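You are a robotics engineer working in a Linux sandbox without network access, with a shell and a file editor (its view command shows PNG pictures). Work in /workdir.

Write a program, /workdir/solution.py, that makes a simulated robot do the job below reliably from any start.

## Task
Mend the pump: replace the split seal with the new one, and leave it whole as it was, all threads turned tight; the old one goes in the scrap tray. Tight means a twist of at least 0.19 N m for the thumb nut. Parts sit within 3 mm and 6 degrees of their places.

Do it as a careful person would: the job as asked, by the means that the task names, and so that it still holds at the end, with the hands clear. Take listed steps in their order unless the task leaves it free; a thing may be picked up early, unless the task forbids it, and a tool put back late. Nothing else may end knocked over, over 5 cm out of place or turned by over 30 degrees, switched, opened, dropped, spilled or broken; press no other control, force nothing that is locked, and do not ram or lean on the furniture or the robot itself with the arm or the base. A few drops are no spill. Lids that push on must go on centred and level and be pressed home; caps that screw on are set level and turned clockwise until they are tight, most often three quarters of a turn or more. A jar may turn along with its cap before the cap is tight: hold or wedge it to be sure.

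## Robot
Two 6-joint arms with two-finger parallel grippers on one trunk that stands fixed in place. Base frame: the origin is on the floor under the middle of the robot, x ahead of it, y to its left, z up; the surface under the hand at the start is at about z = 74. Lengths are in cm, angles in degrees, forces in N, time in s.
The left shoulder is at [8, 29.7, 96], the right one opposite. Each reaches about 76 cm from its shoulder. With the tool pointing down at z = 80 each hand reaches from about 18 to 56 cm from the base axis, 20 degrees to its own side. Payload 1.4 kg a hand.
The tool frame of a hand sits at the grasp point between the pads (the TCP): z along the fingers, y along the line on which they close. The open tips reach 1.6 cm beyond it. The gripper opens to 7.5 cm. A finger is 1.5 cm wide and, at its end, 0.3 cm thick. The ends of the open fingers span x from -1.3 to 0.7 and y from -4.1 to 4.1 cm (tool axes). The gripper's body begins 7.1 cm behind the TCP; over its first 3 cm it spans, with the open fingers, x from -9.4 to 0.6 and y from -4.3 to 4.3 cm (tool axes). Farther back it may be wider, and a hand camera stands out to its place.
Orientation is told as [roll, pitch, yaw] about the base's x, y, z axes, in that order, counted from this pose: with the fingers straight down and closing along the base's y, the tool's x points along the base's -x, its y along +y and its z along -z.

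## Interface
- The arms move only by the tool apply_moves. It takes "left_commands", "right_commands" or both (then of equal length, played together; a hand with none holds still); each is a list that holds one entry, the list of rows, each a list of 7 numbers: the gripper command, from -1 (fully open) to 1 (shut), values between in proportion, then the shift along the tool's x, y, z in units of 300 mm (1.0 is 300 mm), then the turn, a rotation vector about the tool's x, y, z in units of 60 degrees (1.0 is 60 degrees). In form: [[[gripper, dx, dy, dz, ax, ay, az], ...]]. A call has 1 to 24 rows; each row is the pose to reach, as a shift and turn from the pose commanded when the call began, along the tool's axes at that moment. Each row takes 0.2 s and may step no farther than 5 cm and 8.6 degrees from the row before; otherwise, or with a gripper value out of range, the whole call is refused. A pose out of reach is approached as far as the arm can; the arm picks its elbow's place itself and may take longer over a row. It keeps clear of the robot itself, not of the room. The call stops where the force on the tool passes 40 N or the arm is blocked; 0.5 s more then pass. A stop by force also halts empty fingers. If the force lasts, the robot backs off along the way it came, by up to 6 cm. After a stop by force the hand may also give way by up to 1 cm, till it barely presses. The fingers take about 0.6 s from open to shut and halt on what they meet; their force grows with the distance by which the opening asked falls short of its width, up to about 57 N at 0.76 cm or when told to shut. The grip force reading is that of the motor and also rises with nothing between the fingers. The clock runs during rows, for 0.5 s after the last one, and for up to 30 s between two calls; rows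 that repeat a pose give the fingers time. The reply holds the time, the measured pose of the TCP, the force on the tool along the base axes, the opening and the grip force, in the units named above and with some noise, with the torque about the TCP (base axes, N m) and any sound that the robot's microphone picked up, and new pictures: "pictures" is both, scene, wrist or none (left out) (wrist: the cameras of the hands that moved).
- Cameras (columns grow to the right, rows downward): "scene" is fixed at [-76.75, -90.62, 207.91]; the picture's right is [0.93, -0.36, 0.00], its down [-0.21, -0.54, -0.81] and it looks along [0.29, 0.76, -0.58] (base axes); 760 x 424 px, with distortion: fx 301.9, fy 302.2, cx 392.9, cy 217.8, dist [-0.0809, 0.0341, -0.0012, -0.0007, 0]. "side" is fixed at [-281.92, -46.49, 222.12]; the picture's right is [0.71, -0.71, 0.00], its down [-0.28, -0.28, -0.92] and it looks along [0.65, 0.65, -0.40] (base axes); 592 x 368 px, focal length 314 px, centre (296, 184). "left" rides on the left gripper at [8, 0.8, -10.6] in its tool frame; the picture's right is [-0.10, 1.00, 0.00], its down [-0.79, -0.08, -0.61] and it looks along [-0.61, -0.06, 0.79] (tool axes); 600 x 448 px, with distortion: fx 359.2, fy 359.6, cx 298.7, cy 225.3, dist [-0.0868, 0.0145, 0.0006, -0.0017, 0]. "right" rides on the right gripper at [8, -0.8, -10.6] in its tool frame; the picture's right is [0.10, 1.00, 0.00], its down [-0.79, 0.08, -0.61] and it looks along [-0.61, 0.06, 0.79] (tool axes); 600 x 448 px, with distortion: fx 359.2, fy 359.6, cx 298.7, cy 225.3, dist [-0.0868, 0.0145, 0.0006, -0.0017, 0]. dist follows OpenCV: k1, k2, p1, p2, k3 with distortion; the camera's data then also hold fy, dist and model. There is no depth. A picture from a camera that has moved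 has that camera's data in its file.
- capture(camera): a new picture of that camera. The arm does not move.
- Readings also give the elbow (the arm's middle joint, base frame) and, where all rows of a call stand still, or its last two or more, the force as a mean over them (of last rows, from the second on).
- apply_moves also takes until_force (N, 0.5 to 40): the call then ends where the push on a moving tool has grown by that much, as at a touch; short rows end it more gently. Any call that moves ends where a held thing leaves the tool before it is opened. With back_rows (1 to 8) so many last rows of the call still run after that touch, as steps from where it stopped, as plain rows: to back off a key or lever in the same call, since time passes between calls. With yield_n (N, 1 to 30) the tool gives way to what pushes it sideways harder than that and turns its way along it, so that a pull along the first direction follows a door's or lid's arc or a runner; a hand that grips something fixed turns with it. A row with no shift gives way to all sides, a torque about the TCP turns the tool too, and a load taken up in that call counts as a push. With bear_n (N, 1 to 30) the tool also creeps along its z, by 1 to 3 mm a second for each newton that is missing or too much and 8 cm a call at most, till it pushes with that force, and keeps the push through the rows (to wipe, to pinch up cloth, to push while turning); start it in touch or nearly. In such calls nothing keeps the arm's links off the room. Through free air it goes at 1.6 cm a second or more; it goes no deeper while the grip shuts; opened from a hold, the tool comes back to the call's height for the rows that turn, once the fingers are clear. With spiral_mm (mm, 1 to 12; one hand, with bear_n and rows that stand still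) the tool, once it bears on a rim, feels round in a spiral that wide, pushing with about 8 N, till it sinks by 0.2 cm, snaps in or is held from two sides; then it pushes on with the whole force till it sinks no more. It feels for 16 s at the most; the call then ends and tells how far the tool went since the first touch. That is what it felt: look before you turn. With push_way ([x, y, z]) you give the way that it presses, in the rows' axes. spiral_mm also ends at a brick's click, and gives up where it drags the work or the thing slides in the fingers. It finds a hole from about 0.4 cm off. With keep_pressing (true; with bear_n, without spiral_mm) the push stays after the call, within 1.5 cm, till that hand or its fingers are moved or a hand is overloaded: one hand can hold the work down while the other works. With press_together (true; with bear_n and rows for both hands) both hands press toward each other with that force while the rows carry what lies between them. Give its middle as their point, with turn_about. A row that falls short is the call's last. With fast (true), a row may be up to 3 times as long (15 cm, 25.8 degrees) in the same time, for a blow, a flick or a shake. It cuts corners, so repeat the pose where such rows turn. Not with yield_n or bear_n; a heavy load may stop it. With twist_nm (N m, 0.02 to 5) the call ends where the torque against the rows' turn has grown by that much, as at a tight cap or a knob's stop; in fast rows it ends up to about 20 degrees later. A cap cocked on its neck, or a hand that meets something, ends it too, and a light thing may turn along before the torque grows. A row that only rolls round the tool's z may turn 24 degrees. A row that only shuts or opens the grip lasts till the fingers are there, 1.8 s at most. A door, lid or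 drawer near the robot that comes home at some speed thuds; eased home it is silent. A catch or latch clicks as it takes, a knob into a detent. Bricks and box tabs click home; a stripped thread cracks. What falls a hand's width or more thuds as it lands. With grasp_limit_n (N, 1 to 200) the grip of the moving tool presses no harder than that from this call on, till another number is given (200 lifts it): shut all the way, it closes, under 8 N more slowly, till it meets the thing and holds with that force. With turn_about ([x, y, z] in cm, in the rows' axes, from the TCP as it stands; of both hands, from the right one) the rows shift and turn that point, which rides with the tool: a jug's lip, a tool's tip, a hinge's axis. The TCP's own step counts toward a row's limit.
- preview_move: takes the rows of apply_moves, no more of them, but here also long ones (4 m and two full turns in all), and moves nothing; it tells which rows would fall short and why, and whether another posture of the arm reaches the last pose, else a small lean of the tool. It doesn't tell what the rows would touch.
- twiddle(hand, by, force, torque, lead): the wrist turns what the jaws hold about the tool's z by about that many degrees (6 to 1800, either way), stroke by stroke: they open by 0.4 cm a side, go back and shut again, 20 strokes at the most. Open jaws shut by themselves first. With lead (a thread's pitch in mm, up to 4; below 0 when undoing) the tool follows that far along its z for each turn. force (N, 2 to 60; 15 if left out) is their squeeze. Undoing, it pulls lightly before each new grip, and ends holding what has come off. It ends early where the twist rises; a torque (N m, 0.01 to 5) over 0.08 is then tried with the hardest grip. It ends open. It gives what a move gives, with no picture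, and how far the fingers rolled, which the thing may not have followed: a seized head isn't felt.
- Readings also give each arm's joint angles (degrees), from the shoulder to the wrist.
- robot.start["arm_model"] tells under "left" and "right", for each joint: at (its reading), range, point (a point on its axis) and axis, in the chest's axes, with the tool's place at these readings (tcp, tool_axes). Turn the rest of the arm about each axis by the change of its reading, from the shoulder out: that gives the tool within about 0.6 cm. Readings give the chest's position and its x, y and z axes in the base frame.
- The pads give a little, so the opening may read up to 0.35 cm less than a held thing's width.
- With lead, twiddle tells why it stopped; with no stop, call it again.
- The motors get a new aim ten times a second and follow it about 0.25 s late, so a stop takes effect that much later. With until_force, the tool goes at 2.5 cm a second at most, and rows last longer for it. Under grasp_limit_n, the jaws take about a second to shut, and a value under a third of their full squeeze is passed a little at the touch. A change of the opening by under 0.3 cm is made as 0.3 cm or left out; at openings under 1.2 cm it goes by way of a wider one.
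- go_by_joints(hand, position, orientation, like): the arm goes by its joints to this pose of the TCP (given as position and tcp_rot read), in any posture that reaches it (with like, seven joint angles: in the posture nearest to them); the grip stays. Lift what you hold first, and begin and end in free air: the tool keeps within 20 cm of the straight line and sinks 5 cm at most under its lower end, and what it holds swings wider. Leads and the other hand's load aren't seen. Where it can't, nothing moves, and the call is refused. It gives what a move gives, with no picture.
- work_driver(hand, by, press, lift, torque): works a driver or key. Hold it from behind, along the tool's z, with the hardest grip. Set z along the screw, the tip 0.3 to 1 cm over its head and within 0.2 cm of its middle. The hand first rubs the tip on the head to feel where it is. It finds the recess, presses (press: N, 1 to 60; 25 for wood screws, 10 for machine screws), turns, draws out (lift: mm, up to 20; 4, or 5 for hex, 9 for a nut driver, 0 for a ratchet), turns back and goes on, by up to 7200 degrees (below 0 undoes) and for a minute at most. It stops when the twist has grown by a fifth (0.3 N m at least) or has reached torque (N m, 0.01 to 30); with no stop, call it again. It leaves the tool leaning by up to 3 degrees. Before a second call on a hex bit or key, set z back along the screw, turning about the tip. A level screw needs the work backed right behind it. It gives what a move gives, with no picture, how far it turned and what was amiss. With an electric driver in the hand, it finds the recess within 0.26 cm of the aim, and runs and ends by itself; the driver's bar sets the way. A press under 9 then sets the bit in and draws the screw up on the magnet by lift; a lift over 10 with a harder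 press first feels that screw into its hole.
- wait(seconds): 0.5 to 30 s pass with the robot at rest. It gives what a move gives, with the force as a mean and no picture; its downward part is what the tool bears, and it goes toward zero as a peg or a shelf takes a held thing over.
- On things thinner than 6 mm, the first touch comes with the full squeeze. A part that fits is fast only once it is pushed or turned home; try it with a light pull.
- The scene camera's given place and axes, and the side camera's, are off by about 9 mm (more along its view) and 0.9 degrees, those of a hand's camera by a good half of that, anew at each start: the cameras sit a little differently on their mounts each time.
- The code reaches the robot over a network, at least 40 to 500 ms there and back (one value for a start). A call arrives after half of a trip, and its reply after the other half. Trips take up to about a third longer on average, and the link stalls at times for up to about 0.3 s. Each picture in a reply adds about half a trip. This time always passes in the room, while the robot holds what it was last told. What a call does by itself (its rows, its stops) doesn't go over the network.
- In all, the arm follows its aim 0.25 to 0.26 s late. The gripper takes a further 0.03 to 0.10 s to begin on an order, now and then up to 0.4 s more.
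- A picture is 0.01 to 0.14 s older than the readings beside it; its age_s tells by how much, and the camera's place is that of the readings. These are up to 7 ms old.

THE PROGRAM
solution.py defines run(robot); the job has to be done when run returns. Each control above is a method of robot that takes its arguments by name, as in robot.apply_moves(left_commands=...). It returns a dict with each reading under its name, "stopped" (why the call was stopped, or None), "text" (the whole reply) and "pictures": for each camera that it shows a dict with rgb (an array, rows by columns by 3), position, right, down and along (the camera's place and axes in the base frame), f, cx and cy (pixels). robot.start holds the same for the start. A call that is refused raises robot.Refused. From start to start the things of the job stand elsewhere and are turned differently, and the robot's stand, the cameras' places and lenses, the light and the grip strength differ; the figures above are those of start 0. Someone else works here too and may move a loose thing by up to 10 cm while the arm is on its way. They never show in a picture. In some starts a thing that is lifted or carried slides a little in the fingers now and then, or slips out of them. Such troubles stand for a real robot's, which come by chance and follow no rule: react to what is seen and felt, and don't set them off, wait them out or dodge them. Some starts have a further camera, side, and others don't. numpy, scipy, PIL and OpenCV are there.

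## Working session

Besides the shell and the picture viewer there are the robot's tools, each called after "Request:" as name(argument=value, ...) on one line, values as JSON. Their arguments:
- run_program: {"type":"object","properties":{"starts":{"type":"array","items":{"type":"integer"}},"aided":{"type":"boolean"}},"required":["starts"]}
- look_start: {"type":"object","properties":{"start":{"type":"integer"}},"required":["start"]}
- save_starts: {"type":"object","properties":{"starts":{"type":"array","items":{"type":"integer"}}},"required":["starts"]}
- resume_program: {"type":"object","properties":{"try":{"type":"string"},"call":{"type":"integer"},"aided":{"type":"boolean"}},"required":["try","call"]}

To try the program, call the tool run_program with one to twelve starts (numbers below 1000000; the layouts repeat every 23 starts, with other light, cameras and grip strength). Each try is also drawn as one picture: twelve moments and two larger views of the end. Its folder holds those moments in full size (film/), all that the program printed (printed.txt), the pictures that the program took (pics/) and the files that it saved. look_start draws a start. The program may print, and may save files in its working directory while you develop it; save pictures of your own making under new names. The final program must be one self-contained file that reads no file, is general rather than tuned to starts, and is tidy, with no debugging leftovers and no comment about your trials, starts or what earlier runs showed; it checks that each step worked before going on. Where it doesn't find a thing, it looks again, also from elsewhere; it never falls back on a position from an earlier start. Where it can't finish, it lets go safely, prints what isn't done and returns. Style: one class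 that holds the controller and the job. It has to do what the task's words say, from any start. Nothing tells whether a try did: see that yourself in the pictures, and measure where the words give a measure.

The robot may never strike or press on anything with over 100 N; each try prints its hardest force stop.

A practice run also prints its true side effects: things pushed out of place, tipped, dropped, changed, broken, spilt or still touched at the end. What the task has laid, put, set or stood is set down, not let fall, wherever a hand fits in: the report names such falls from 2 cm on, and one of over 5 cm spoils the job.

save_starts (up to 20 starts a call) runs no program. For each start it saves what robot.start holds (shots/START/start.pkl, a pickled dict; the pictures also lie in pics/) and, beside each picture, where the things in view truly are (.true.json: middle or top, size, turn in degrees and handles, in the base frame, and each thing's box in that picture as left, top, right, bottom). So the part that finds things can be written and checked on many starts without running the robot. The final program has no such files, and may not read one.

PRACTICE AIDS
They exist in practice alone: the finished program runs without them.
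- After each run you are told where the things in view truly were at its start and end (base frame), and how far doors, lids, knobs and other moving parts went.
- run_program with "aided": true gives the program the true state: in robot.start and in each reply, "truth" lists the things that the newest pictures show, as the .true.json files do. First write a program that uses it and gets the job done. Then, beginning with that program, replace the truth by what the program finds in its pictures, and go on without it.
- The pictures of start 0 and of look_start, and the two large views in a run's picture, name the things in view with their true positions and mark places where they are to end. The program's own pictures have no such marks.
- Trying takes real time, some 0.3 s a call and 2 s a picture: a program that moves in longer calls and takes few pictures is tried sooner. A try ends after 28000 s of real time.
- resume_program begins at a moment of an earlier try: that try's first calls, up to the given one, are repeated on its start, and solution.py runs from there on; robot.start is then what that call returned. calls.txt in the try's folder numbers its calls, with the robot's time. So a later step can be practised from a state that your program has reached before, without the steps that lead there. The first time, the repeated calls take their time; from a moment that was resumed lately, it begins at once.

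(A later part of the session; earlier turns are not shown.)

```bash
cd /workdir; cat dev/p2_ctl.py | head -330
```

```text
# ---------------------------------------------------------------- the job

WORKPLACE = (41.0, 12.0, 74.8)  # where the search for the pump begins, at the height of the board
OPEN = 7.5
PITCH, THREAD = 0.125, 0.75  # a nut's rise in one turn, and until it is free
TIGHT = 0.38  # N m as read, of which about 0.05 is the wrist's friction
STROKE = 1.8  # how far the piston may rise before the cylinder comes along
SPIGOT_TOP, ROD_TOP = 5.0, 15.4
TILT = 20  # of the fingers from the vertical, so that the gripper's body clears the pump
SEAL_HOLD = 4.85  # the opening that holds a seal and leaves it nearly round
ASKEW = 18  # a seal that leans more than this lies across the spigot and cannot be pressed level
SEAL_TILT, SEAL_Y = 22.5, -0.5  # with this tilt and the pads this far ahead the hand passes both studs
PAD = np.array([-0.1, 0, 0.95])  # the middle of the pads' ends, in the tool frame
TIP = np.array([0.55, 0, 1.58])  # the fingers' lowest corner
ATTEMPTS = 10  # at each step of the job
ELBOW_UP = np.array([0, 30, 90, 50, 90, 0.0])


class Setback(Exception):
    """A step went wrong in a way that another attempt may mend."""


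def make_part(name, shape, seat=(0, 0, 0), width=0.0, pad=0.0, spot=(0, 0), weight=0.0, colour=None, place='pump'):
    """A part that is width wide where the pads take it, pad above its foot, and is laid aside near spot.

    Its place is 'pump' (seated), 'loose' (on the pump, not seated), 'hand', 'board', 'tray' or None (unknown).
    """
    return Record(name=name, shape=shape, seat=frame(seat), pose=frame(seat), width=width, pad=pad, spot=spot,
                  weight=weight, colour=colour, place=place)


def waypoint(angles, opening=None, push=0.0):
    """Joint angles, the jaws' opening, and an upward force through the pads (N)."""
    return Record(angles=angles, opening=opening, push=push)


def grasp_at(point, yaw, tilt=TILT):
    return frame(point, attitude(yaw, tilt)) @ frame(-PAD)


class PumpMender:
    """Drives the arms, keeps track of where the hands and the parts are, and mends the pump."""

    def __init__(self, robot):
        self.robot, self.readings = robot, robot.start
        self.arms = {name: self.make_arm(name) for name in ('left', 'right')}
        self.arm = self.arms['right']
        self.bench, self.jolts = frame(WORKPLACE), 0
        self.nuts = [make_part(f'{name} nut', NUT, (0, side * STUD_Y, 12.6), 2.6, 1.1, (-9, 24 + 3 * side))
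                     for name, side in (('left', 1), ('right', -1))]
        self.yoke = make_part('yoke', YOKE, (0, 0, 11.6), 3.3, 1.0, (1, 17), 0.4)
        self.barrel = make_part('cylinder', BARREL, (0, 0, 4.2), 1.2, 10.1, (-8, 13), 2.8)
        self.old_seal = make_part('old seal', SEAL, (0, 0, 3.2), 5.1, 0.95, (-10, -8), colour='orange')
        self.new_seal = make_part('new seal', SEAL, (0, 0, 3.2), 5.1, 0.95, (-2, -14), colour='blue', place=None)
        self.tray = make_part('scrap tray', TRAY, colour='red', place=None)
        self.parts = [*self.nuts, self.yoke, self.barrel, self.old_seal, self.new_seal, self.tray]

    def make_arm(self, name):
        model, chest = self.readings['arm_model'][name], np.array(self.readings['chest position'])
        axes = np.array(model['axis'])[JOINTS]
        tool = frame(chest + model['tcp'], Rotation.from_matrix(np.transpose(model['tool_axes'])).as_matrix())
        chain = Record(at=np.array(model['at'])[JOINTS], range=np.array(model['range'])[JOINTS], tool=tool,
                       points=chest + np.array(model['point'])[JOINTS], axes=axes / norm(axes, axis=1)[:, None])
        chain.range[2, 0] = 20  # the elbow is kept bent
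        arm = Record(name=name, motors=chain, chain=chain, angles=chain.at, load=np.zeros(6), doubt=np.full(6, 0.2),
                     travel=0.0, sightings=[], opening=OPEN, held=None, grip=None, match=0.0, burden=0.0)
        self.update(arm)
        arm.command = arm.angles
        arm.given_mount = arm.mount = inv(arm.read) @ picture_pose(self.readings['pictures'][name])
        return arm

    # ------------------------------------------------------------ where the hand is

    def update(self, arm):
        """Takes in an arm's newest readings. motors is the robot's own model of it, and chain the corrected one."""
        roll, pitch, yaw = self.readings[f'{arm.name}_tcp_rot']
        read = frame(self.readings[f'{arm.name}_position'], attitude(yaw, -pitch, roll))
        angles, _ = inverse(arm.motors, read, np.array(self.readings[f'{arm.name}_joint angles'])[JOINTS], -20)
        arm.travel += norm(angles - arm.angles)
        arm.read = forward(arm.chain, angles)[0] @ inv(forward(arm.motors, angles)[0]) @ read
        arm.angles, arm.width = angles, self.readings[f'{arm.name}_gripper_width']

    def set_zeros(self, tool):
        """Corrects the arm's model by the joint errors that best explain how the hand is seen to be turned."""
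        arm = self.arm
        sources = forward(arm.chain, arm.angles)[1] @ JOINT_ERRORS
        cov = sources @ sources.T + spread(10, 10, 0.7, 0.5, 0.5, 2.5)
        zeros = JOINT_ERRORS @ sources.T @ np.linalg.solve(cov, gap(self.bench @ tool, arm.read))
        self.note('zeros', zeros)
        arm.chain = Record(**{**vars(arm.chain), 'at': arm.chain.at - zeros})
        self.update(arm)

    def error_sources(self, arm, angles):
        """How each lasting error (bench, joint zeros, camera mount) at its usual size shifts the tool."""
        tool, jacobian = forward(arm.chain, angles)
        return np.hstack([lever(tool[:3, 3] - self.bench[:3, 3]) * (1, 1, 0.5, 0.2, 0.2, 2),
                          jacobian * (0.5, 0.7, 0.7, 2, 2, 2), 0.4 * lever((0, 0, 0), tool[:3, :3])[:, 3:]])

    def error(self, arm, angles):
        """The step from the read to the true tool pose and its covariance, in the base frame.

        It is a regression on the sightings of the pump, in which near postures and recent ones count most.
        The pump stands loose, so each jolt may have slid it a little, and the bench frame with it.
        """
        older = sorted(arm.sightings[:-2], key=lambda s: norm(s.angles - angles) + 0.01 * (arm.travel - s.travel))
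        known = arm.sightings[-2:] + older[:12]
        jolts = np.array([self.jolts, *(s.jolts for s in known)])
        postures = np.array([angles, *(s.angles for s in known)])
        travels = np.array([arm.travel + norm(angles - arm.angles), *(s.travel for s in known)])
        sources = np.vstack([self.error_sources(arm, angles), *(s.sources for s in known)])
        near = np.exp(-0.5 * (norm(postures[:, None] - postures, axis=2) / 25) ** 2)
        recent = np.exp(-np.abs(travels[:, None] - travels) / 8)
        slides = sources[:, [0, 1, 5]] * (0.06, 0.06, 0.3)
        cov = (sources @ sources.T + slides @ slides.T * np.kron(np.minimum.outer(jolts, jolts), np.ones((6, 6)))
               + np.kron(near, spread(0.12, 0.12, 0.12, 0.35, 0.35, 0.35))
               + np.kron(recent, spread(0.05, 0.05, 0.05, 0.15, 0.15, 0.15)))
        if not known:
            return np.zeros(6), cov
        gain = np.linalg.solve(cov[6:, 6:] + block_diag(*(s.noise for s in known)), cov[6:, :6]).T
        return gain @ np.concatenate([s.step for s in known]), cov[:6, :6] - gain @ cov[6:, :6]

    def tool(self):
        """The true pose of the working hand."""
        return inv(self.bench) @ nudged(self.arm.read, self.error(self.arm, self.arm.angles)[0])

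    def pad(self):
        return carry(self.tool(), PAD)

    def held_pose(self):
        return self.tool() @ self.arm.grip

    def aim(self, goal, exact=True):
        """The joint angles that have to be read for the hand to truly be at goal."""
        arm, goal = self.arm, self.bench @ goal
        angles, _ = inverse(arm.chain, goal, ELBOW_UP, 1.5)
        angles, miss = inverse(arm.chain, nudged(goal, -self.error(arm, angles)[0]), angles, 1.5)
        if norm(miss[:3]) > 0.6 and exact or norm(miss[:3]) > 3 or norm(miss[3:]) > (8 if exact else 25):
            raise Setback('a pose is out of reach')
        return angles

    def reaches(self, goal, arm=None):
        arm, goal = arm or self.arm, self.bench @ goal
        angles, miss = inverse(arm.chain, goal, ELBOW_UP, 5)
        if norm(miss) < 10:
            angles, miss = inverse(arm.chain, nudged(goal, -self.error(arm, angles)[0]), angles, 5)
        x, y, _ = carry(goal, [(8, 0, -10.6), (-4.4, 0, -22)]).T  # camera and wrist
        clear_of_body = all(np.hypot(x, y) > 26) and all((x > 11) | (np.abs(y) > 42))
        return norm(miss) < 0.1 and 28 < angles[2] < 137 and clear_of_body

    def bearing(self, point, arm=None):
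        """The heading from an arm's shoulder to a point."""
        x, y = point[:2] - carry(inv(self.bench), (arm or self.arm).chain.points[0])[:2]
        return np.degrees(np.arctan2(y, x))

    # ------------------------------------------------------------ moving

    def follow(self, path, touching=False, **options):
        """Plays a path of waypoints with the working arm and tells whether it got through.

        A joint stays put until its command is a dead band away from it, so the command leads each joint by
        that much the way it is to go. The joints are springs, so a push is made by leading them further.
        """
        arm, longest = self.arm, (14, 25) if options.get('fast') else (4.8, 8.4)
        target = arm.angles + arm.load
        lead, run, rows = np.zeros(6), np.zeros(6), []
        last = start = forward(arm.motors, arm.command)[0]
        for point in path:
            tool, jacobian = forward(arm.chain, point.angles)
            rise = (lever(tool[:3, :3] @ PAD) @ jacobian)[2]
            arm.load = np.degrees(rise) / 100 * (point.push + arm.burden) / STIFFNESS
            change, target = point.angles + arm.load - target, point.angles + arm.load
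            run = np.where(np.abs(change) > 0.02, np.where(run * change > 0, run, 0) + change, run)
            lead = np.clip(lead + 14 * change, -1, 1)
            arm.command = np.clip(target + lead * dead_band(arm.chain, point.angles), *arm.chain.range.T)
            arm.opening = arm.opening if point.opening is None else point.opening
            step = gap(forward(arm.motors, arm.command)[0], last)
            count = 1 + int(max(norm(step[:3]) / longest[0], norm(step[3:]) / longest[1]))
            for _ in range(count):
                last = nudged(last, step / count)
                rows.append((last, arm.opening))
        before = arm.angles
        for first in range(0, len(rows), 24):
            shifts = [(gap(inv(start) @ pose, np.eye(4)), opening) for pose, opening in rows[first:first + 24]]
            if not self.send([[1 - 2 * opening / OPEN, *(shift / (30, 30, 30, 60, 60, 60)).round(6).tolist()]
                              for shift, opening in shifts], options):
                return False
            start = rows[first:first + 24][-1][0]
        arm.doubt = arm.doubt + 3e-4 * norm(arm.angles - before)
        if not touching:
            self.learn_sag(run)
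        return True

    def send(self, rows, options):
        """Makes one call. An early end is a setback, unless the fingers merely came off what they had touched."""
        arm = self.arm
        try:
            self.readings = self.robot.apply_moves(**{f'{arm.name}_commands': [rows]}, pictures='none', **options)
            reason = self.readings['stopped'] or 'out of reach' in self.readings['text'] and 'a pose was out of reach'
        except self.robot.Refused as refusal:
            reason = f'a move was refused: {refusal}'
        self.update(arm)
        if reason:
            arm.command, arm.load, arm.doubt = arm.angles, np.zeros(6), np.ones(6)
            self.jolts += 4
        if arm.held and arm.width < 0.75 * arm.held.width:
            self.lose_held()
        if reason and (arm.held or 'left the tool' not in reason):
            raise Setback(reason)
        return not reason

    def lose_held(self):
        arm, part = self.arm, self.arm.held
        part.pose, part.place, arm.held, arm.burden = self.held_pose(), None, None, 0.0
        raise Setback(f'the {part.name} slipped out of the fingers')

    def learn_sag(self, run):
        """In free air a joint that has just run far lies a dead band behind its command; the rest is sag."""
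        arm = self.arm
        band, sliding = dead_band(arm.chain, arm.angles), np.abs(run) > 1
        slack, gain = arm.command - arm.load - arm.angles, sliding * arm.doubt / (arm.doubt + 0.04)
        slack = slack - gain * (slack - np.sign(run) * band)
        arm.command = arm.angles + arm.load + np.clip(slack, -band - 0.5, band + 0.5)
        arm.doubt = (1 - gain) * arm.doubt

    def move(self, *goals, pace=3.0, touching=False, **how):
        """Goes through the goals in straight lines, by pace cm a row; all but the last may be missed a little."""
        chain, path, angles = self.arm.chain, [], self.arm.angles
        for goal in goals:
            last, end = forward(chain, angles)[0], forward(chain, self.aim(goal, goal is goals[-1]))[0]
            step = 2 * gap(between(last, end, 0.5), last)
            count = 1 + int(max(norm(step[:3]) / pace, norm(step[3:]) / min(7, 5 * pace)))
            for k in range(1, count + 1):
                angles, _ = inverse(chain, between(last, end, k / count), angles, 1.5)
                path.append(waypoint(angles, **how))
        if not self.follow(path + path[-1:], touching):
            self.move(goals[-1], pace=pace, touching=touching, **how)

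    def rise(self, height, pace=1.5, touching=False):
        """Lifts the hand straight up, or as nearly as it reaches."""
        angles = self.aim(raised(self.tool(), height), False)
        read = forward(self.arm.chain, angles)[0]
        self.move(inv(self.bench) @ nudged(read, self.error(self.arm, angles)[0]), pace=pace, touching=touching)

    def press(self, goal, force):
        """Pushes down on what the hand touches at goal."""
        self.follow([waypoint(self.aim(goal), push=-force)] * 3, touching=True)

    def flow(self, point):
        """How each joint shifts a point of the tool and turns the tool, for a degree."""
        tool, jacobian = forward(self.arm.chain, self.arm.angles)
        return lever((0, 0, 0), self.bench[:3, :3].T) @ lever(tool[:3, :3] @ point) @ jacobian

    def by_shoulder(self, rise, point=PAD):
        """Joint angles that raise a point of the tool. One joint alone follows a known arc, whatever its friction."""
        return self.arm.angles + np.eye(6)[1] * rise / self.flow(point)[2, 1]

    def by_wrist(self, shift, turn=0.0, point=PAD):
        """Joint angles that shift a point of the tool sideways and turn it. The wrist makes the finest steps."""
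        return self.arm.angles + np.r_[0, 0, 0, np.linalg.solve(self.flow(point)[[0, 1, 5], 3:], np.r_[shift, turn])]

    def trim(self, angles):
        """Makes a fine step in free air; what the joints miss it by is put down to sag."""
        self.follow([waypoint(angles)] * 2, touching=True)
        self.arm.command = self.arm.command - np.clip(0.5 * (angles - self.arm.angles), -0.3, 0.3)

    def set_jaws(self, opening):
        self.follow([waypoint(self.arm.angles, opening)] * 2, touching=True)

    def travel(self, goal, **how):
        """Goes to a pose over whatever stands in the way. A held part is carried low, so that it cannot fall far."""
        here, arm = self.tool(), self.arm
        step = 2 * gap(between(here, goal, 0.5), here)
        if norm(step[:2]) < 1.2 and norm(step[3:]) < 8:
            return self.move(goal, pace=2, **how)
        legs = 1 + int(max(norm(step[:2]) / 3.6, norm(step[3:]) / 13))
        course = [between(here, goal, share) for share in np.linspace(0, 1, 3 * legs + 1)]
        points = hand_points(max(arm.width, how.get('opening', 0)))
        if arm.held:
            points = np.vstack([points, carry(arm.grip, footprint(arm.held.shape))])
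            course = [raised(pose, min(here[2, 3], goal[2, 3]) - pose[2, 3]) for pose in course]
        obstacles, heights = BLOCK + self.shapes('pump', 'loose', 'board'), np.array(course)[:, 2, 3]
        rises = np.array([shortfall(carry(pose, points), obstacles, 1.8) for pose in course])
        tops = maximum_filter1d(np.where(rises > 0, heights + rises, 0), 7)
        tops = np.minimum(np.maximum.accumulate(tops), np.maximum.accumulate(tops[::-1])[::-1])
        return self.move(*map(raised, course[::3], np.maximum(tops - heights, 0)[::3]), goal, pace=4, **how)

    def park(self):
        """Lifts the working hand and draws it back to its own side."""
        side = 1 if self.arm.name == 'left' else -1
        self.travel(inv(self.bench) @ frame((27, 37 * side, 99), attitude(0, 10)))

    def use(self, arm):
        if arm is not self.arm:
            self.park()
            self.arm = arm
            self.find_pump()

    # ------------------------------------------------------------ seeing

    def shapes(self, *places, but=None):
        return [solid for part in self.parts if part.place in places and part is not but
                for solid in placed(part.shape, part.pose)]

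    def shape_of(self, part):
        """A part's shape; the jaws narrow a seal along its y."""
        squashed = part is self.arm.held and part.shape is SEAL and self.arm.width < 5.02
        return placed(SEAL, np.diag([1, self.arm.width / 5.2, 1, 1])) if squashed else part.shape

    def held_shape(self):
        return placed(self.shape_of(self.arm.held), self.held_pose()) if self.arm.held else []

    def others(self, part):
        """Everything that may hide a part."""
        held = [] if part is self.arm.held else self.held_shape()
        return BLOCK + self.shapes('pump', 'loose', 'board', but=part) + held

    def snapshot(self):
        """Takes a picture. The first good one with open jaws tells where the camera sits on the hand."""
        arm = self.arm
        view = make_view(self.robot.capture(camera=arm.name)['pictures'][arm.name])
        if arm.mount is arm.given_mount:
            mount, quality = fit_mount(view, arm.given_mount, arm.width)
            arm.mount = mount if quality > 0.7 else arm.mount
        mask_hand(view, arm.mount, arm.width)
        view.pose = self.tool() @ arm.mount
        return view

    def look(self, at_pump=False):
```

```bash
cd /workdir; sed -n 331,560p dev/p2_ctl.py
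```

```text
        """Takes a picture and, where it shows the pump, learns from it where the hand truly is."""
        view = self.snapshot()
        if not at_pump:
            self.register(view)
        if not at_pump or self.register(view, least=60, quality=0.33):
            return view
        self.jolts += 10
        if not self.register(view, 6):
            # Under load the arm bends and the pump tips, which holds for this picture only.
            fit = self.fit_shape(view, BLOCK + self.shapes('pump'), np.eye(4), spread(0.4, 0.4, 0.3, 2, 2, 2),
                                 self.shapes('loose', 'board') + self.held_shape())
            self.note('strained', np.r_[gap(fit.pose, np.eye(4)), fit.quality])
            if fit.count >= 150:
                if fit.quality < 0.35:
                    raise Setback('the pump is not where it was')
                view.pose = inv(fit.pose) @ view.pose
        return view

    def register(self, view, doubt=2, least=150, quality=0.38, guess=None):
        """Fits the pump's model to a picture; with that many edge points and that quality, it is a sighting."""
        arm, tool = self.arm, self.bench @ (self.tool() if guess is None else guess)
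        shape, others = BLOCK + self.shapes('pump'), self.shapes('loose', 'board') + self.held_shape()
        prior = doubt * self.error(arm, arm.angles)[1]
        fit = fit_edges(view, lambda eye: seen_edges(shape, eye, others),
                        lambda step: inv(nudged(tool, step) @ arm.mount) @ self.bench, prior)
        if fit.count < least or fit.quality < quality:
            return False
        noise = inv(inv(fit.cov) - 0.99 * inv(prior))
        step = gap(nudged(tool, noise @ inv(fit.cov) @ fit.step), arm.read)
        arm.sightings.append(Record(angles=arm.angles, travel=arm.travel, jolts=self.jolts, step=step, noise=noise,
                                    sources=self.error_sources(arm, arm.angles)))
        view.pose = self.tool() @ arm.mount
        return True

    def fit_shape(self, view, shape, pose, prior, others=(), face=None):
        """Fits a shape near pose; the fit gets the pose found. face is the colour of a seal's upper face."""
        def trust(step):
            if face is None:
                return 1.0
            points = carry(nudged(pose, step) @ shape[0].at, contour(2.2, 1.0)[:, :3])
            for solid in others:
                points = points[~hidden(points, view.pose[:3, 3], solid)]
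            return min(1.0, colour_share(view, face, points) / 0.8)

        near = placed(others, inv(pose))
        fit = fit_edges(view, lambda eye: seen_edges(shape, eye, near),
                        lambda step: inv(view.pose) @ nudged(pose, step), prior, trust)
        fit.pose = nudged(pose, fit.step)
        return fit

    def fit_part(self, view, part, pose, prior):
        face = part.colour if part.shape is SEAL else None
        return self.fit_shape(view, self.shape_of(part), pose, prior, self.others(part), face)

    def with_stroke(self, rise):
        """How the cylinder hangs below the hand if the held piston has risen that far in it."""
        grip = self.arm.grip
        return grip @ frame((0, 0, carry(inv(grip), PAD)[2] - self.barrel.pad - rise))

    def look_at_held(self, at_pump=False):
        """Looks how the held part sits in the fingers and returns its pose."""
        def fit_near(grip, *sigmas):
            pose = tool @ grip
            about_pads = lever(pose[:3, 3] - carry(tool, PAD), tool[:3, :3])
            return self.fit_part(view, part, pose, about_pads @ spread(*sigmas) @ about_pads.T)

        view, arm, part = self.look(at_pump), self.arm, self.arm.held
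        tool = view.pose @ inv(arm.mount)
        fit = fit_near(arm.grip, 0.12, 0.08, 0.12, 1.5, 2.5, 1.5)
        if part is self.barrel:
            fit = max(fit, *(fit_near(self.with_stroke(rise), 0.12, 0.08, 0.25, 1.5, 2.5, 1.5)
                             for rise in np.linspace(0, STROKE, 4)), key=lambda fit: fit.quality)
        if fit.quality < arm.match - 0.08:
            for turn in (0, -20, 20, -40, 40) if part.shape is SEAL else (0, -15, 15):
                other = fit_near(frame(PAD, rot((0, turn, 0))) @ frame(-PAD) @ arm.grip, 0.5, 0.1, 0.5, 2, 7, 2)
                fit = other if other.quality > fit.quality + 0.06 else fit
        if part.shape is SEAL and fit.quality < 0.2:
            self.lose_held()
        if fit.quality > 0.3:
            arm.grip, arm.match = inv(tool) @ fit.pose, (arm.match + fit.quality) / 2
        self.note('held', np.r_[gap(tool @ arm.grip, np.eye(4)), fit.quality])
        return tool @ arm.grip

    def height_on_pump(self, part, height, doubt=0.25):
        """Looks how high a part sits on its stud or spigot, expecting it at about height. A seal may lie cocked."""
        def merit(fit):
            sunk = is_seal and carry(fit.pose, contour(2.6, 0)[:, :3])[:, 2].min() < part.seat[2, 3] - 0.2
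            return fit.quality - 0.15 * sunk

        view, is_seal = self.look(True), part.shape is SEAL
        guess, prior = frame((*part.seat[:2, 3], height)), spread(0.08, 0.08, doubt, *[2 + 3 * is_seal] * 2, 1)
        guesses = [guess]
        if is_seal:
            guesses += [part.seat, *(raised(guess, rise) @ frame(axes=rot((tilt, 0, 0)))
                                     for rise, tilt in ((0, 10), (0, -10), (-0.6, 0), (-0.6, 10), (-0.6, -10)))]
        fit = max((self.fit_part(view, part, pose, prior) for pose in guesses), key=merit)
        self.note(part.name, np.r_[gap(fit.pose, np.eye(4)), fit.quality])
        if fit.quality > 0.35 + 0.1 * is_seal:
            part.pose = fit.pose if is_seal else raised(guess, fit.step[2])
        else:
            part.place = None
            if not self.spot_on_pump(part, view, 0.42):
                raise Setback(f'the {part.name} is not seen on the pump')
        return part.pose[2, 3]

    def locate(self, part, view, doubt):
        """Looks for a part on the board, about doubt from where it was."""
        prior = spread(doubt, doubt, min(doubt, 0.4), 0.7, 0.7, 10 * doubt)
        fit = self.fit_part(view, part, part.pose, prior)
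        if fit.quality < 0.5:
            poses = [raised(part.pose, rise) for rise in (-doubt, doubt)]
            poses += [part.pose @ frame(axes=rot((0, 0, 90)))] * (part is self.tray)
            fit = max(fit, *(self.fit_part(view, part, pose, prior) for pose in poses), key=lambda fit: fit.quality)
        self.note('locate ' + part.name, np.r_[gap(fit.pose, np.eye(4)), fit.quality, fit.count])
        if fit.quality < 0.38 or fit.count < 25:
            part.place = None
            raise Setback(f'the {part.name} is not where it was')
        part.pose = frame(fit.pose[:3, 3], rot((0, 0, yaw_of(fit.pose))))

    def views_of(self, point):
        """Takes pictures of a point from several sides, and then of the rest of the board and the table."""
        rest = sorted(np.mgrid[-24:9:16, -24:41:16].reshape(2, -1).T, key=lambda other: norm(other - point[:2]))
        sides = [(point, turn) for turn in (0, -45, 45, -80)] + [(other, turn) for turn in (0, -50) for other in rest]
        for target, turn in sides:
            yaw = self.bearing(target) + turn
            poses = (grasp_at((*target[:2], 22) - back * ahead(yaw), yaw, tilt)
                     for back, tilt in ((11, TILT), (17, TILT), (23, TILT), (2, 0), (-5, -12)))
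            pose = next(filter(self.reaches, poses), None)
            if pose is not None:
                self.travel(pose, **({} if self.arm.held else {'opening': OPEN}))
                yield self.snapshot()

    def spot_pump(self, view, colour):
        """The hand's pose about the pump, as a picture shows it, or None. At first the hand may be turned far off."""
        camera, shape, best = view.pose, BLOCK + self.shapes('pump'), (0.48, None)
        turns = sorted(product((0, -5, 5, -10, 10, -15, 15), (0, -6, 6)), key=norm)
        for pitch, roll in turns if colour and not self.arm.sightings else turns[:1]:
            view.pose = camera @ frame(axes=rot((pitch, 0, roll)))
            poses = places_by_colour(view, colour, 3.8, (0, -10, 10)) if colour else \
                places_by_edges(view, shape, (0, -12, 12, -24, 24), [])
            for pose in (pose for pose in poses if norm(pose[:2, 3]) < 45):
                fit = self.fit_shape(view, shape, pose, spread(1, 1, 0.7, 2, 2, 3))
                if fit.count > 250 and fit.quality > best[0]:
                    self.note('pump', np.r_[gap(fit.pose, np.eye(4)), fit.quality, fit.count, pitch, roll])
                    best = (fit.quality, inv(fit.pose) @ view.pose @ inv(self.arm.mount))
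            if best[0] > 0.55:
                break
        return best[1]

    def find_pump(self):
        """Looks for the pump and, unless it stands where it stood, sets the bench frame by it."""
        arm, known = self.arm, any(arm.sightings for arm in self.arms.values())
        colour = next((part.colour for part in self.parts if part.colour and part.place == 'pump'), None)
        for count, view in enumerate(self.views_of(np.zeros(2))):
            if arm.mount is arm.given_mount and count < 3:
                continue
            if arm.sightings and self.register(view, 5):
                return
            tool = self.spot_pump(view, colour if count < 5 else None)
            if tool is None:
                continue
            if not arm.sightings:
                self.set_zeros(tool)
            pump = self.tool() @ inv(tool)
            if arm.sightings or not known or norm(pump[:2, 3]) > 4:
                shift = frame(carry(pump, (0, 0, 4)) * (1, 1, 0), rot((0, 0, yaw_of(pump))))
                self.bench = self.bench @ shift
                for part in self.parts:
                    if part.place not in ('pump', 'loose'):
                        part.pose = inv(shift) @ part.pose
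            if self.register(view, guess=tool):
                return
        raise Setback('the pump was not found')

    def find(self, part):
        """Looks for a part, first where it was seen last. What looks like it is checked from another side."""
        for view in self.views_of(part.pose[:2, 3]):
            self.register(view, 4)
            if self.spot_on_pump(part, view):
                return
            if self.spot_on_board(part, view):
                for other in islice(self.views_of(part.pose[:2, 3]), 8):
                    if norm(other.pose[:3, 3] - view.pose[:3, 3]) > 6 and part.place:
                        self.register(other, 4)
                        with suppress(Setback):
                            return self.locate(part, other, 0.8)
                        part.place = 'board'
                part.place = None
        raise Setback(f'the {part.name} was not found')

    def spot_on_board(self, part, view):
        others = self.others(part)
        yaws = range(0, 180, 12) if part is self.yoke else (0, 30, 60, 90, 120, 150) if part is self.tray else [0]
        poses = places_by_colour(view, part.colour, part.shape[0].ends[1] / 2, yaws) if part.colour else \
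            places_by_edges(view, part.shape, yaws, others)
        fits = [self.fit_part(view, part, pose, spread(0.8, 0.8, 0.5, 1, 1, 8)) for pose in poses
                if np.all((TABLE[0] < pose[:2, 3]) & (pose[:2, 3] < TABLE[1]))
                and clearance(pose[None, :3, 3], others) > 0.8]
        best = max((fit for fit in fits if fit.count > 50), key=lambda fit: fit.quality, default=None)
        self.note('spot ' + part.name, np.r_[gap(best.pose, np.eye(4)), best.quality, best.count] if best else [])
        if best and best.quality > 0.48:
            part.pose, part.place = frame(best.pose[:3, 3], rot((0, 0, yaw_of(best.pose)))), 'board'
        return part.place is not None

    def spot_on_pump(self, part, view, least=0.5):
        """Looks whether a lost part has dropped onto its stud or spigot; a seal may lie askew across the spigot."""
        near = part.shape is SEAL or norm(part.pose[:2, 3] - part.seat[:2, 3]) < 4
        if part is self.tray or not near or part is self.new_seal and self.old_seal.place in ('pump', 'loose'):
            return False
        fits = [self.fit_part(view, part, raised(part.seat, rise), spread(0.1, 0.1, 0.4, 3, 3, 1))
                for rise in (0, 0.8, 1.6, 2.4)]
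        if part.shape is SEAL:
            poses = [frame(aside * ahead(yaw) + (0, 0, 4.9), rot(tilt * ahead(yaw + 90))) @ frame((0, 0, -0.5))
                     for aside, tilt in ((0.2, 20), (0.7, 29), (1.2, 29)) for yaw in range(0, 360, 45)]
            poses += [part.pose] * bool(norm(part.pose[:3, 3] - (0, 0, 4.4)) < 2)
            fits += [self.fit_part(view, part, pose, spread(0.3, 0.3, 0.3, 6, 6, 1)) for pose in poses]
        best = max(fits, key=lambda fit: fit.quality * (fit.count > 60))
        self.note('on pump ' + part.name, np.r_[gap(best.pose, np.eye(4)), best.quality, best.count])
        if best.quality > least and best.count > 60:
            part.pose, part.place = best.pose, 'loose'
        return part.place is not None
```

```bash
cd /workdir; sed -n 1,330p dev/p3_job.py
```

```text
    def note(self, tag, values):
        pass

    # ------------------------------------------------------------ taking from the board and setting down

    def grasp_for(self, part, pose, yaw, tilt):
        """The pose that takes a part: a seal so that it fits between the studs, the yoke so that it hides little."""
        forward_by = 0.3 if part.shape is SEAL else -0.5 if part is self.yoke else 0
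        return grasp_at(pose[:3, 3] + forward_by * ahead(yaw) + (0, 0, part.pad), yaw, tilt)

    def approach_for(self, part, pose, arm, tilt, margin=0.1):
        """The heading from which an arm best gets at a part that stands at pose, or None."""
        if part is self.yoke:
            yaws = yaw_of(pose) + np.array([-90, 90])
        else:
            usual = self.bearing(pose[:2, 3], arm) if part.shape is SEAL else 0
            yaws = usual + np.array(sorted(range(-105, 106, 15), key=abs))
        obstacles, best = BLOCK + self.shapes('pump', 'loose', 'board', but=part), (margin, None)
        for yaw in yaws:
            goal = self.grasp_for(part, pose, yaw, tilt)
            points = np.vstack([carry(goal, hand_points(min(OPEN, part.width + 2.2))),
                                carry(pose, footprint(part.shape))[:None if margin > 1 else 0]])
            room = min(2.0, clearance(points, obstacles), (BOARD[0] - points[:, 0] + 0.7 * points[:, 2]).min())
            if room > best[0] and self.reaches(goal, arm) and self.reaches(raised(goal, 3), arm):
                best = (room + 0.1, yaw)
        return best[1]

    def clamp(self, part, force, opening, tolerance=0.6):
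        """Shuts the jaws toward an opening and checks that they have met a part."""
        self.follow([waypoint(self.arm.angles, opening)] * 7, touching=True, grasp_limit_n=force)
        if abs(self.arm.width - part.width) > tolerance:
            self.set_jaws(min(OPEN, part.width + 1.5))
            raise Setback(f'the {part.name} was not gripped')

    def grip(self, part):
        """Grips a part. The jaws may overshoot and squash a seal oval; then they take it anew."""
        opening = SEAL_HOLD if part.shape is SEAL else max(0, part.width - 1.5)
        for count in range(4):
            if count:
                self.set_jaws(6.0)
            self.clamp(part, 40 if part is self.barrel else 30, opening)
            if self.arm.width > opening - 0.08:
                break
        self.hold(part)

    def hold(self, part):
        arm = self.arm
        if part is not self.yoke:
            x, y = np.cross(self.tool()[:3, 1], part.pose[:3, 2]) @ part.pose[:3, :2]
            part.pose = part.pose @ frame(axes=rot((0, 0, np.degrees(np.arctan2(y, x)))))
        arm.held, arm.grip, part.place = part, inv(self.tool()) @ part.pose, 'hand'
        arm.grip[1, 3] -= (arm.grip @ (0, 0, part.pad, 1))[1]
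        arm.burden, arm.match = part.weight, 0.65

    def release(self, place, opening):
        arm, part = self.arm, self.arm.held
        part.pose, part.place, arm.held, arm.burden = self.held_pose(), place, None, 0.0
        eased = self.by_shoulder(0.05)
        self.follow([waypoint(eased)] * 2 + [waypoint(eased, opening)] * 3, touching=True)

    def pick(self, part, yaw, tilt):
        """Takes a part from the board."""
        self.travel(raised(self.grasp_for(part, part.pose, yaw, tilt), 3), opening=min(OPEN, part.width + 2.2))
        self.locate(part, self.look(), 0.8)
        for height in (1.5, 0, 0, 0):
            if part is self.yoke:
                yaw += (yaw_of(part.pose) - yaw) % 180 - 90
            self.move(raised(self.grasp_for(part, part.pose, yaw, tilt), height), pace=1.2, touching=not height)
            self.locate(part, self.look(), 0.3 if height else 0.15)
            miss = gap(self.grasp_for(part, part.pose, yaw, tilt), self.tool())[:3]
            self.note('pick', miss)
            if not height and abs(miss @ ahead(yaw)) < 0.2 and norm(miss) < 0.4 and miss[2] > -0.25:
                break
        self.grip(part)
        self.rise(2.5 + STROKE * (part is self.barrel), 1.0, touching=True)
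        self.look_at_held()

    def upright(self, foot, yaw):
        """The tool pose that holds the part as upright as the hand can, with its foot at a point, heading yaw."""
        grip = self.arm.grip
        x, y, z = grip[:3, 2]
        tilt, roll = np.degrees(np.arctan2(-x, -z)), np.degrees(np.arcsin(y))
        axes = rot(np.clip(roll, -10, 10) * ahead(yaw)) @ attitude(yaw, np.clip(tilt, 5, 40))
        if self.arm.held is self.yoke:
            axes = rot((0, 0, (yaw - yaw_of(axes @ grip[:3, :3])) % 180 - 90)) @ axes
        return frame(foot - axes @ grip[:3, 3], axes)

    def free_spot(self, part):
        """The clear place nearest to a part's usual one, and the heading from which to set it down there."""
        arm, tilt = self.arm, lean(self.upright(np.zeros(3), 0) @ np.diag([-1, 1, -1, 1]))
        taker, taker_tilt = (self.arms['right'], 30) if part is self.old_seal else (self.arms['left'], TILT)
        usual = np.add(part.spot, (0.6 * (49 - self.bench[0, 3]), 0))  # further out where the pump is near the robot
        spots = usual + np.mgrid[-20:21:2, -20:21:2].reshape(2, -1).T
        for spot in sorted(spots[(np.abs(spots) < BOARD - 4).all(1)], key=lambda spot: norm(spot - usual)):
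            pose = frame((*spot, 0))
            yaw = self.approach_for(part, pose, arm, tilt, 1.5)
            if yaw is not None and self.approach_for(part, pose, taker, taker_tilt, 1.5) is not None:
                return pose[:3, 3], yaw
        raise Setback(f'there is no room for the {part.name}')

    def set_down(self, foot, yaw, place, opening):
        """Lowers the held part from above the point foot until it stands, and lets go."""
        part, level = self.arm.held, foot[2]
        points = np.vstack([hand_points(self.arm.width), carry(self.arm.grip, footprint(part.shape))])
        foot = foot + (0, 0, max(0, level - 0.1 - carry(self.upright(foot, yaw), points)[:, 2].min()))
        self.move(self.upright(foot + (0, 0, 0.8), yaw), pace=1.2)
        if part is self.barrel:
            self.move(self.upright(foot, yaw), pace=0.5, touching=True)
            self.arm.burden, self.arm.grip = 0.0, self.with_stroke(0)
            for force in (0, 1, 2, 3):
                if self.held_pose()[2, 3] > 0.5:
                    self.move(self.upright(foot, yaw), pace=0.5, touching=True, push=-force)
        for depth in (0.4, 0.9, 1.4):
            goal = self.upright(foot - (0, 0, depth), yaw)
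            self.move(goal, pace=0.5, touching=True)
            if self.tool()[2, 3] > goal[2, 3] + 0.25:
                break
        self.release(place, opening)
        part.pose = frame((*part.pose[:2, 3], level), rot((0, 0, yaw_of(part.pose))))
        self.rise(4, 2)

    def set_aside(self):
        part = self.arm.held
        foot, yaw = self.free_spot(part)
        self.travel(self.upright(foot + (0, 0, 3.2), yaw))
        self.look_at_held()
        self.set_down(foot, yaw, 'board', min(OPEN, part.width + 1.6))
        self.locate(part, self.look(), 0.4)

    def fetch(self, part, arm):
        """Takes a part from the board, best with the given arm, else in any way so that it can be moved nearer."""
        other = self.arms['left' if arm.name == 'right' else 'right']
        tilts = (TILT, 30, 38, 10) if arm.name == 'left' else (30, 38, TILT, 10)
        for taker, tilt in [(taker, tilt) for taker in (arm, other) for tilt in tilts]:
            if self.approach_for(part, part.pose, taker, tilt) is not None:
                self.use(taker)
                yaw = self.approach_for(part, part.pose, taker, tilt)
                if yaw is not None:
                    return self.pick(part, yaw, tilt)
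        part.place = None
        raise Setback(f'the {part.name} cannot be reached')

    def scrap(self):
        """Sets the held seal down in the scrap tray."""
        tray = self.tray
        for height, doubt in ((6, 1.0), (4, 0.3)):
            if tray.place is None:
                self.find(tray)
            yaw = self.bearing(tray.pose[:2, 3])
            self.travel(self.upright(tray.pose[:3, 3] + (0, 0, height), yaw))
            self.locate(tray, self.look(), doubt)
        self.look_at_held()
        self.set_down(tray.pose[:3, 3] + (0, 0, 0.4), yaw, 'tray', 6.0)
        view, seal = self.look(), self.old_seal
        inside = carry(tray.pose, np.mgrid[-4:4:17j, -4:4:17j, 1.4:2].reshape(3, -1).T)
        self.note('in tray', [colour_share(view, seal.colour, inside)])
        if colour_share(view, seal.colour, inside) < 0.05:
            seal.place = None
            raise Setback('the old seal is not seen in the tray')

    # ------------------------------------------------------------ working on the pump

    def reach_onto(self, point, yaw, tilt, opening, heights):
        """Lowers the open hand to a point of the pump, looking on the way."""
        for height in heights:
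            goal = grasp_at(np.add(point, (0, 0, height)), yaw, tilt)
            if height == heights[0]:
                self.travel(goal, opening=opening)
            else:
                self.move(goal, pace=1.2, touching=not height)
            self.look(True)

    def line_up(self, mouth):
        """Steers the held part until its foot would land on the point mouth if the shoulder lowered it."""
        arm = self.arm
        for count in range(8):
            pose = self.look_at_held(True)
            arc = self.flow(arm.grip[:3, 3])[:3, 1]
            miss = (mouth - pose[:3, 3] - arc / arc[2] * (mouth[2] - pose[2, 3]))[:2]
            turn = -yaw_of(pose) if arm.held is self.yoke else 0.0
            self.note('line', np.r_[miss, turn, pose[2, 3] - mouth[2]])
            if norm(miss) + 0.06 * abs(turn) < 0.08 + 0.01 * count:
                return
            angles = self.by_wrist(0.8 * miss, 0.8 * turn, arm.grip[:3, 3])
            if pose[2, 3] < mouth[2] + 0.25:
                angles = self.by_shoulder(mouth[2] + 0.6 - pose[2, 3], arm.grip[:3, 3])
            self.trim(angles)

    def lower_to(self, height, push=0.0):
        """Lowers the held part's foot by the shoulder alone."""
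        rise = height - self.held_pose()[2, 3]
        count = 1 + int(abs(rise) / 0.3)
        path = [waypoint(self.by_shoulder(rise * (k + 1) / count, self.arm.grip[:3, 3]), push=-push)
                for k in range(count)]
        self.follow(path + path[-1:], touching=True)

    def start_onto(self, mouth, yaw, depth, coax=None):
        """Gets the held part onto the stud or spigot that ends at mouth, at least depth down it."""
        allowance = np.zeros(3)
        for count, offset in enumerate((0, 0, 0.15, -0.15, 0)):
            self.check_hold()
            self.move(self.upright(mouth + (0, 0, 0.9), yaw), pace=1, touching=count > 0)
            target = mouth + offset * ahead(yaw)
            self.line_up(target + allowance)
            for attempt in range(3):
                if attempt < 2 or coax is None:
                    self.lower_to(mouth[2] - depth - 0.2 - 0.3 * attempt)
                else:
                    coax()
                pose = self.look_at_held(True)
                if not attempt:
                    allowance[:2] += np.clip(0.7 * (target - pose[:3, 3])[:2], -0.12, 0.12)
                if norm(pose[:2, 3] - mouth[:2]) > 0.5 or lean(pose) > 13:
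                    break
                if pose[2, 3] < mouth[2] - depth:
                    return
            self.lower_to(mouth[2] + 0.9)
        raise Setback(f'the {self.arm.held.name} does not go on')

    def sits_well(self):
        """Whether the held part sits in the fingers as the work on the pump needs it."""
        part, hand = self.arm.held, inv(self.arm.grip)
        tilt, pad = lean(hand @ np.diag([-1, 1, -1, 1])), carry(hand, PAD)
        self.note('sits', np.r_[tilt, pad])
        if part.shape is SEAL:
            return 14 < tilt < 25 and -0.3 < pad[0] < 0.8 and 0.5 < pad[2] < 1.42 and self.arm.width > 4.55
        centred = norm(pad[:2]) < (1.3 if part is self.yoke else 0.8)
        return 12 < tilt < 28 and centred and (part is self.barrel or abs(pad[2] - part.pad) < 0.6)

    def check_hold(self):
        if not self.sits_well():
            raise Setback(f'the {self.arm.held.name} has shifted in the fingers')

    # ------------------------------------------------------------ the nuts

    def swing(self, centre):
        """The headings between which the hand can turn about an upright axis."""
        ends = []
        for side in (-10, 10):
            yaw = -20
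            while abs(yaw + 20) < 100 and all(self.reaches(grasp_at(centre + (0, 0, z), yaw + side)) for z in (0, 2)):
                yaw += side
            ends.append(yaw)
        if ends[1] - ends[0] < 40:
            raise Setback('a nut is out of reach')
        return ends

    def arc(self, centre, start, end, pace, push=0.0):
        """Waypoints that turn the hand about an upright axis, by pace degrees a row."""
        yaws = np.linspace(start, end, 1 + int(np.ceil(abs(end - start) / pace)))[1:]
        return [waypoint(self.aim(grasp_at(centre, yaw)), push=push) for yaw in yaws]

    def stroke(self, centre, start, end, force, push):
        """Opens the jaws, goes round the nut at centre to the heading start, grips it and turns it to end."""
        path = [waypoint(self.arm.angles), waypoint(self.arm.angles, 3.8)]
        path += self.arc(centre, heading(self.tool()), start, 23)
        path += [path[-1], waypoint(path[-1].angles, 1.8), *self.arc(centre, start, end, 20, push)]
        self.follow(path, touching=True, fast=True, grasp_limit_n=force)

    def reach_nut(self, nut):
        """Brings the open jaws round a nut; returns the headings between which they can turn it."""
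        centre = carry(nut.pose, (0, 0, nut.pad))
        low, high = self.swing(centre)
        if norm(self.pad() - centre) > 0.8:
            self.reach_onto(centre, np.clip(0, low, high), TILT, 3.8, (3, 0))
        return low, high

    def unscrew(self, nut):
        seated = nut.seat[2, 3]
        low, high = self.swing(carry(nut.seat, (0, 0, nut.pad)))
        for yaw in (high, (low + high) / 2, low):
            self.travel(grasp_at(carry(nut.pose, (0, 0, nut.pad + 2)), yaw), opening=3.8)
            self.look(True)
        self.move(grasp_at(carry(nut.pose, (0, 0, nut.pad)), low + 5), pace=1)
        nut.place = 'loose'
        height = self.height_on_pump(nut, nut.pose[2, 3])
        for _ in range(int(12 * 360 / (high - low))):
            centre = (*nut.seat[:2, 3], min(height, seated + THREAD) + nut.pad)
            stiff = height < seated + 0.12
            self.stroke(centre, low, high, 45 if stiff else 25, -3 if stiff else 3.5)
            self.jolts += stiff
            lifted = self.pad()[2] - nut.pad
            if lifted > STUD_TOP - 0.2 and self.arm.width > 2.2:
                nut.pose = frame(self.pad() - (0, 0, nut.pad))
            else:
                height = self.height_on_pump(nut, max(height + PITCH * (high - low) / 360, lifted - 0.2), 0.3)
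            if nut.pose[2, 3] > seated + THREAD + 0.3:
                self.hold(nut)
                self.rise(2.5, 1.2, touching=True)
                if self.look_at_held(True)[2, 3] > STUD_TOP + 0.6:
                    return
                self.release('loose', 3.8)
                height = self.height_on_pump(nut, seated + THREAD)
        raise Setback(f'the {nut.name} does not come off')

    def start_nut(self, nut):
        def coax():
            now = heading(self.tool())
            self.follow([waypoint(self.aim(self.upright(mouth - (0, 0, 0.4), turned)), push=-2)
                         for turned in np.linspace(now, now - 50, 8)], touching=True)

        mouth = np.array([*nut.seat[:2, 3], STUD_TOP])
        low, high = self.swing(mouth)
        yaw = min(max(0, low + 50), high)
        self.travel(self.upright(mouth + (0, 0, 2.5), yaw))
        self.look_at_held(True)
        self.start_onto(mouth - 0.09 * ahead(yaw), yaw, 0.35, coax)  # a held nut looks a little nearer than it is
        self.follow(self.arc(mouth + (0, 0, nut.pad - 0.6), heading(self.tool()), low, 20, -2), True, fast=True)
        self.release('loose', 3.8)
        self.height_on_pump(nut, STUD_TOP - 0.7)

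    def run_down(self, nut):
        """Turns a nut down until it just meets the yoke. Further alone, it would tip the yoke."""
        low, high = self.reach_nut(nut)
        height = self.height_on_pump(nut, nut.pose[2, 3])
        for count in range(int(14 * 360 / (high - low))):
            if height < nut.seat[2, 3] + 0.04:
                break
            turn = min(high - low, (height - nut.seat[2, 3]) / PITCH * 360)
            self.stroke((*nut.seat[:2, 3], height + nut.pad - 0.05), high, high - turn, 15, -2)
            before, height = height, self.height_on_pump(nut, height - PITCH * turn / 360)
            if height < nut.seat[2, 3] + 0.15 and height > before - 0.01:
                break
        else:
            raise Setback(f'the {nut.name} does not run down')
        nut.place, nut.pose = 'pump', nut.seat
        self.set_jaws(3.8)
        self.rise(2.5)
```

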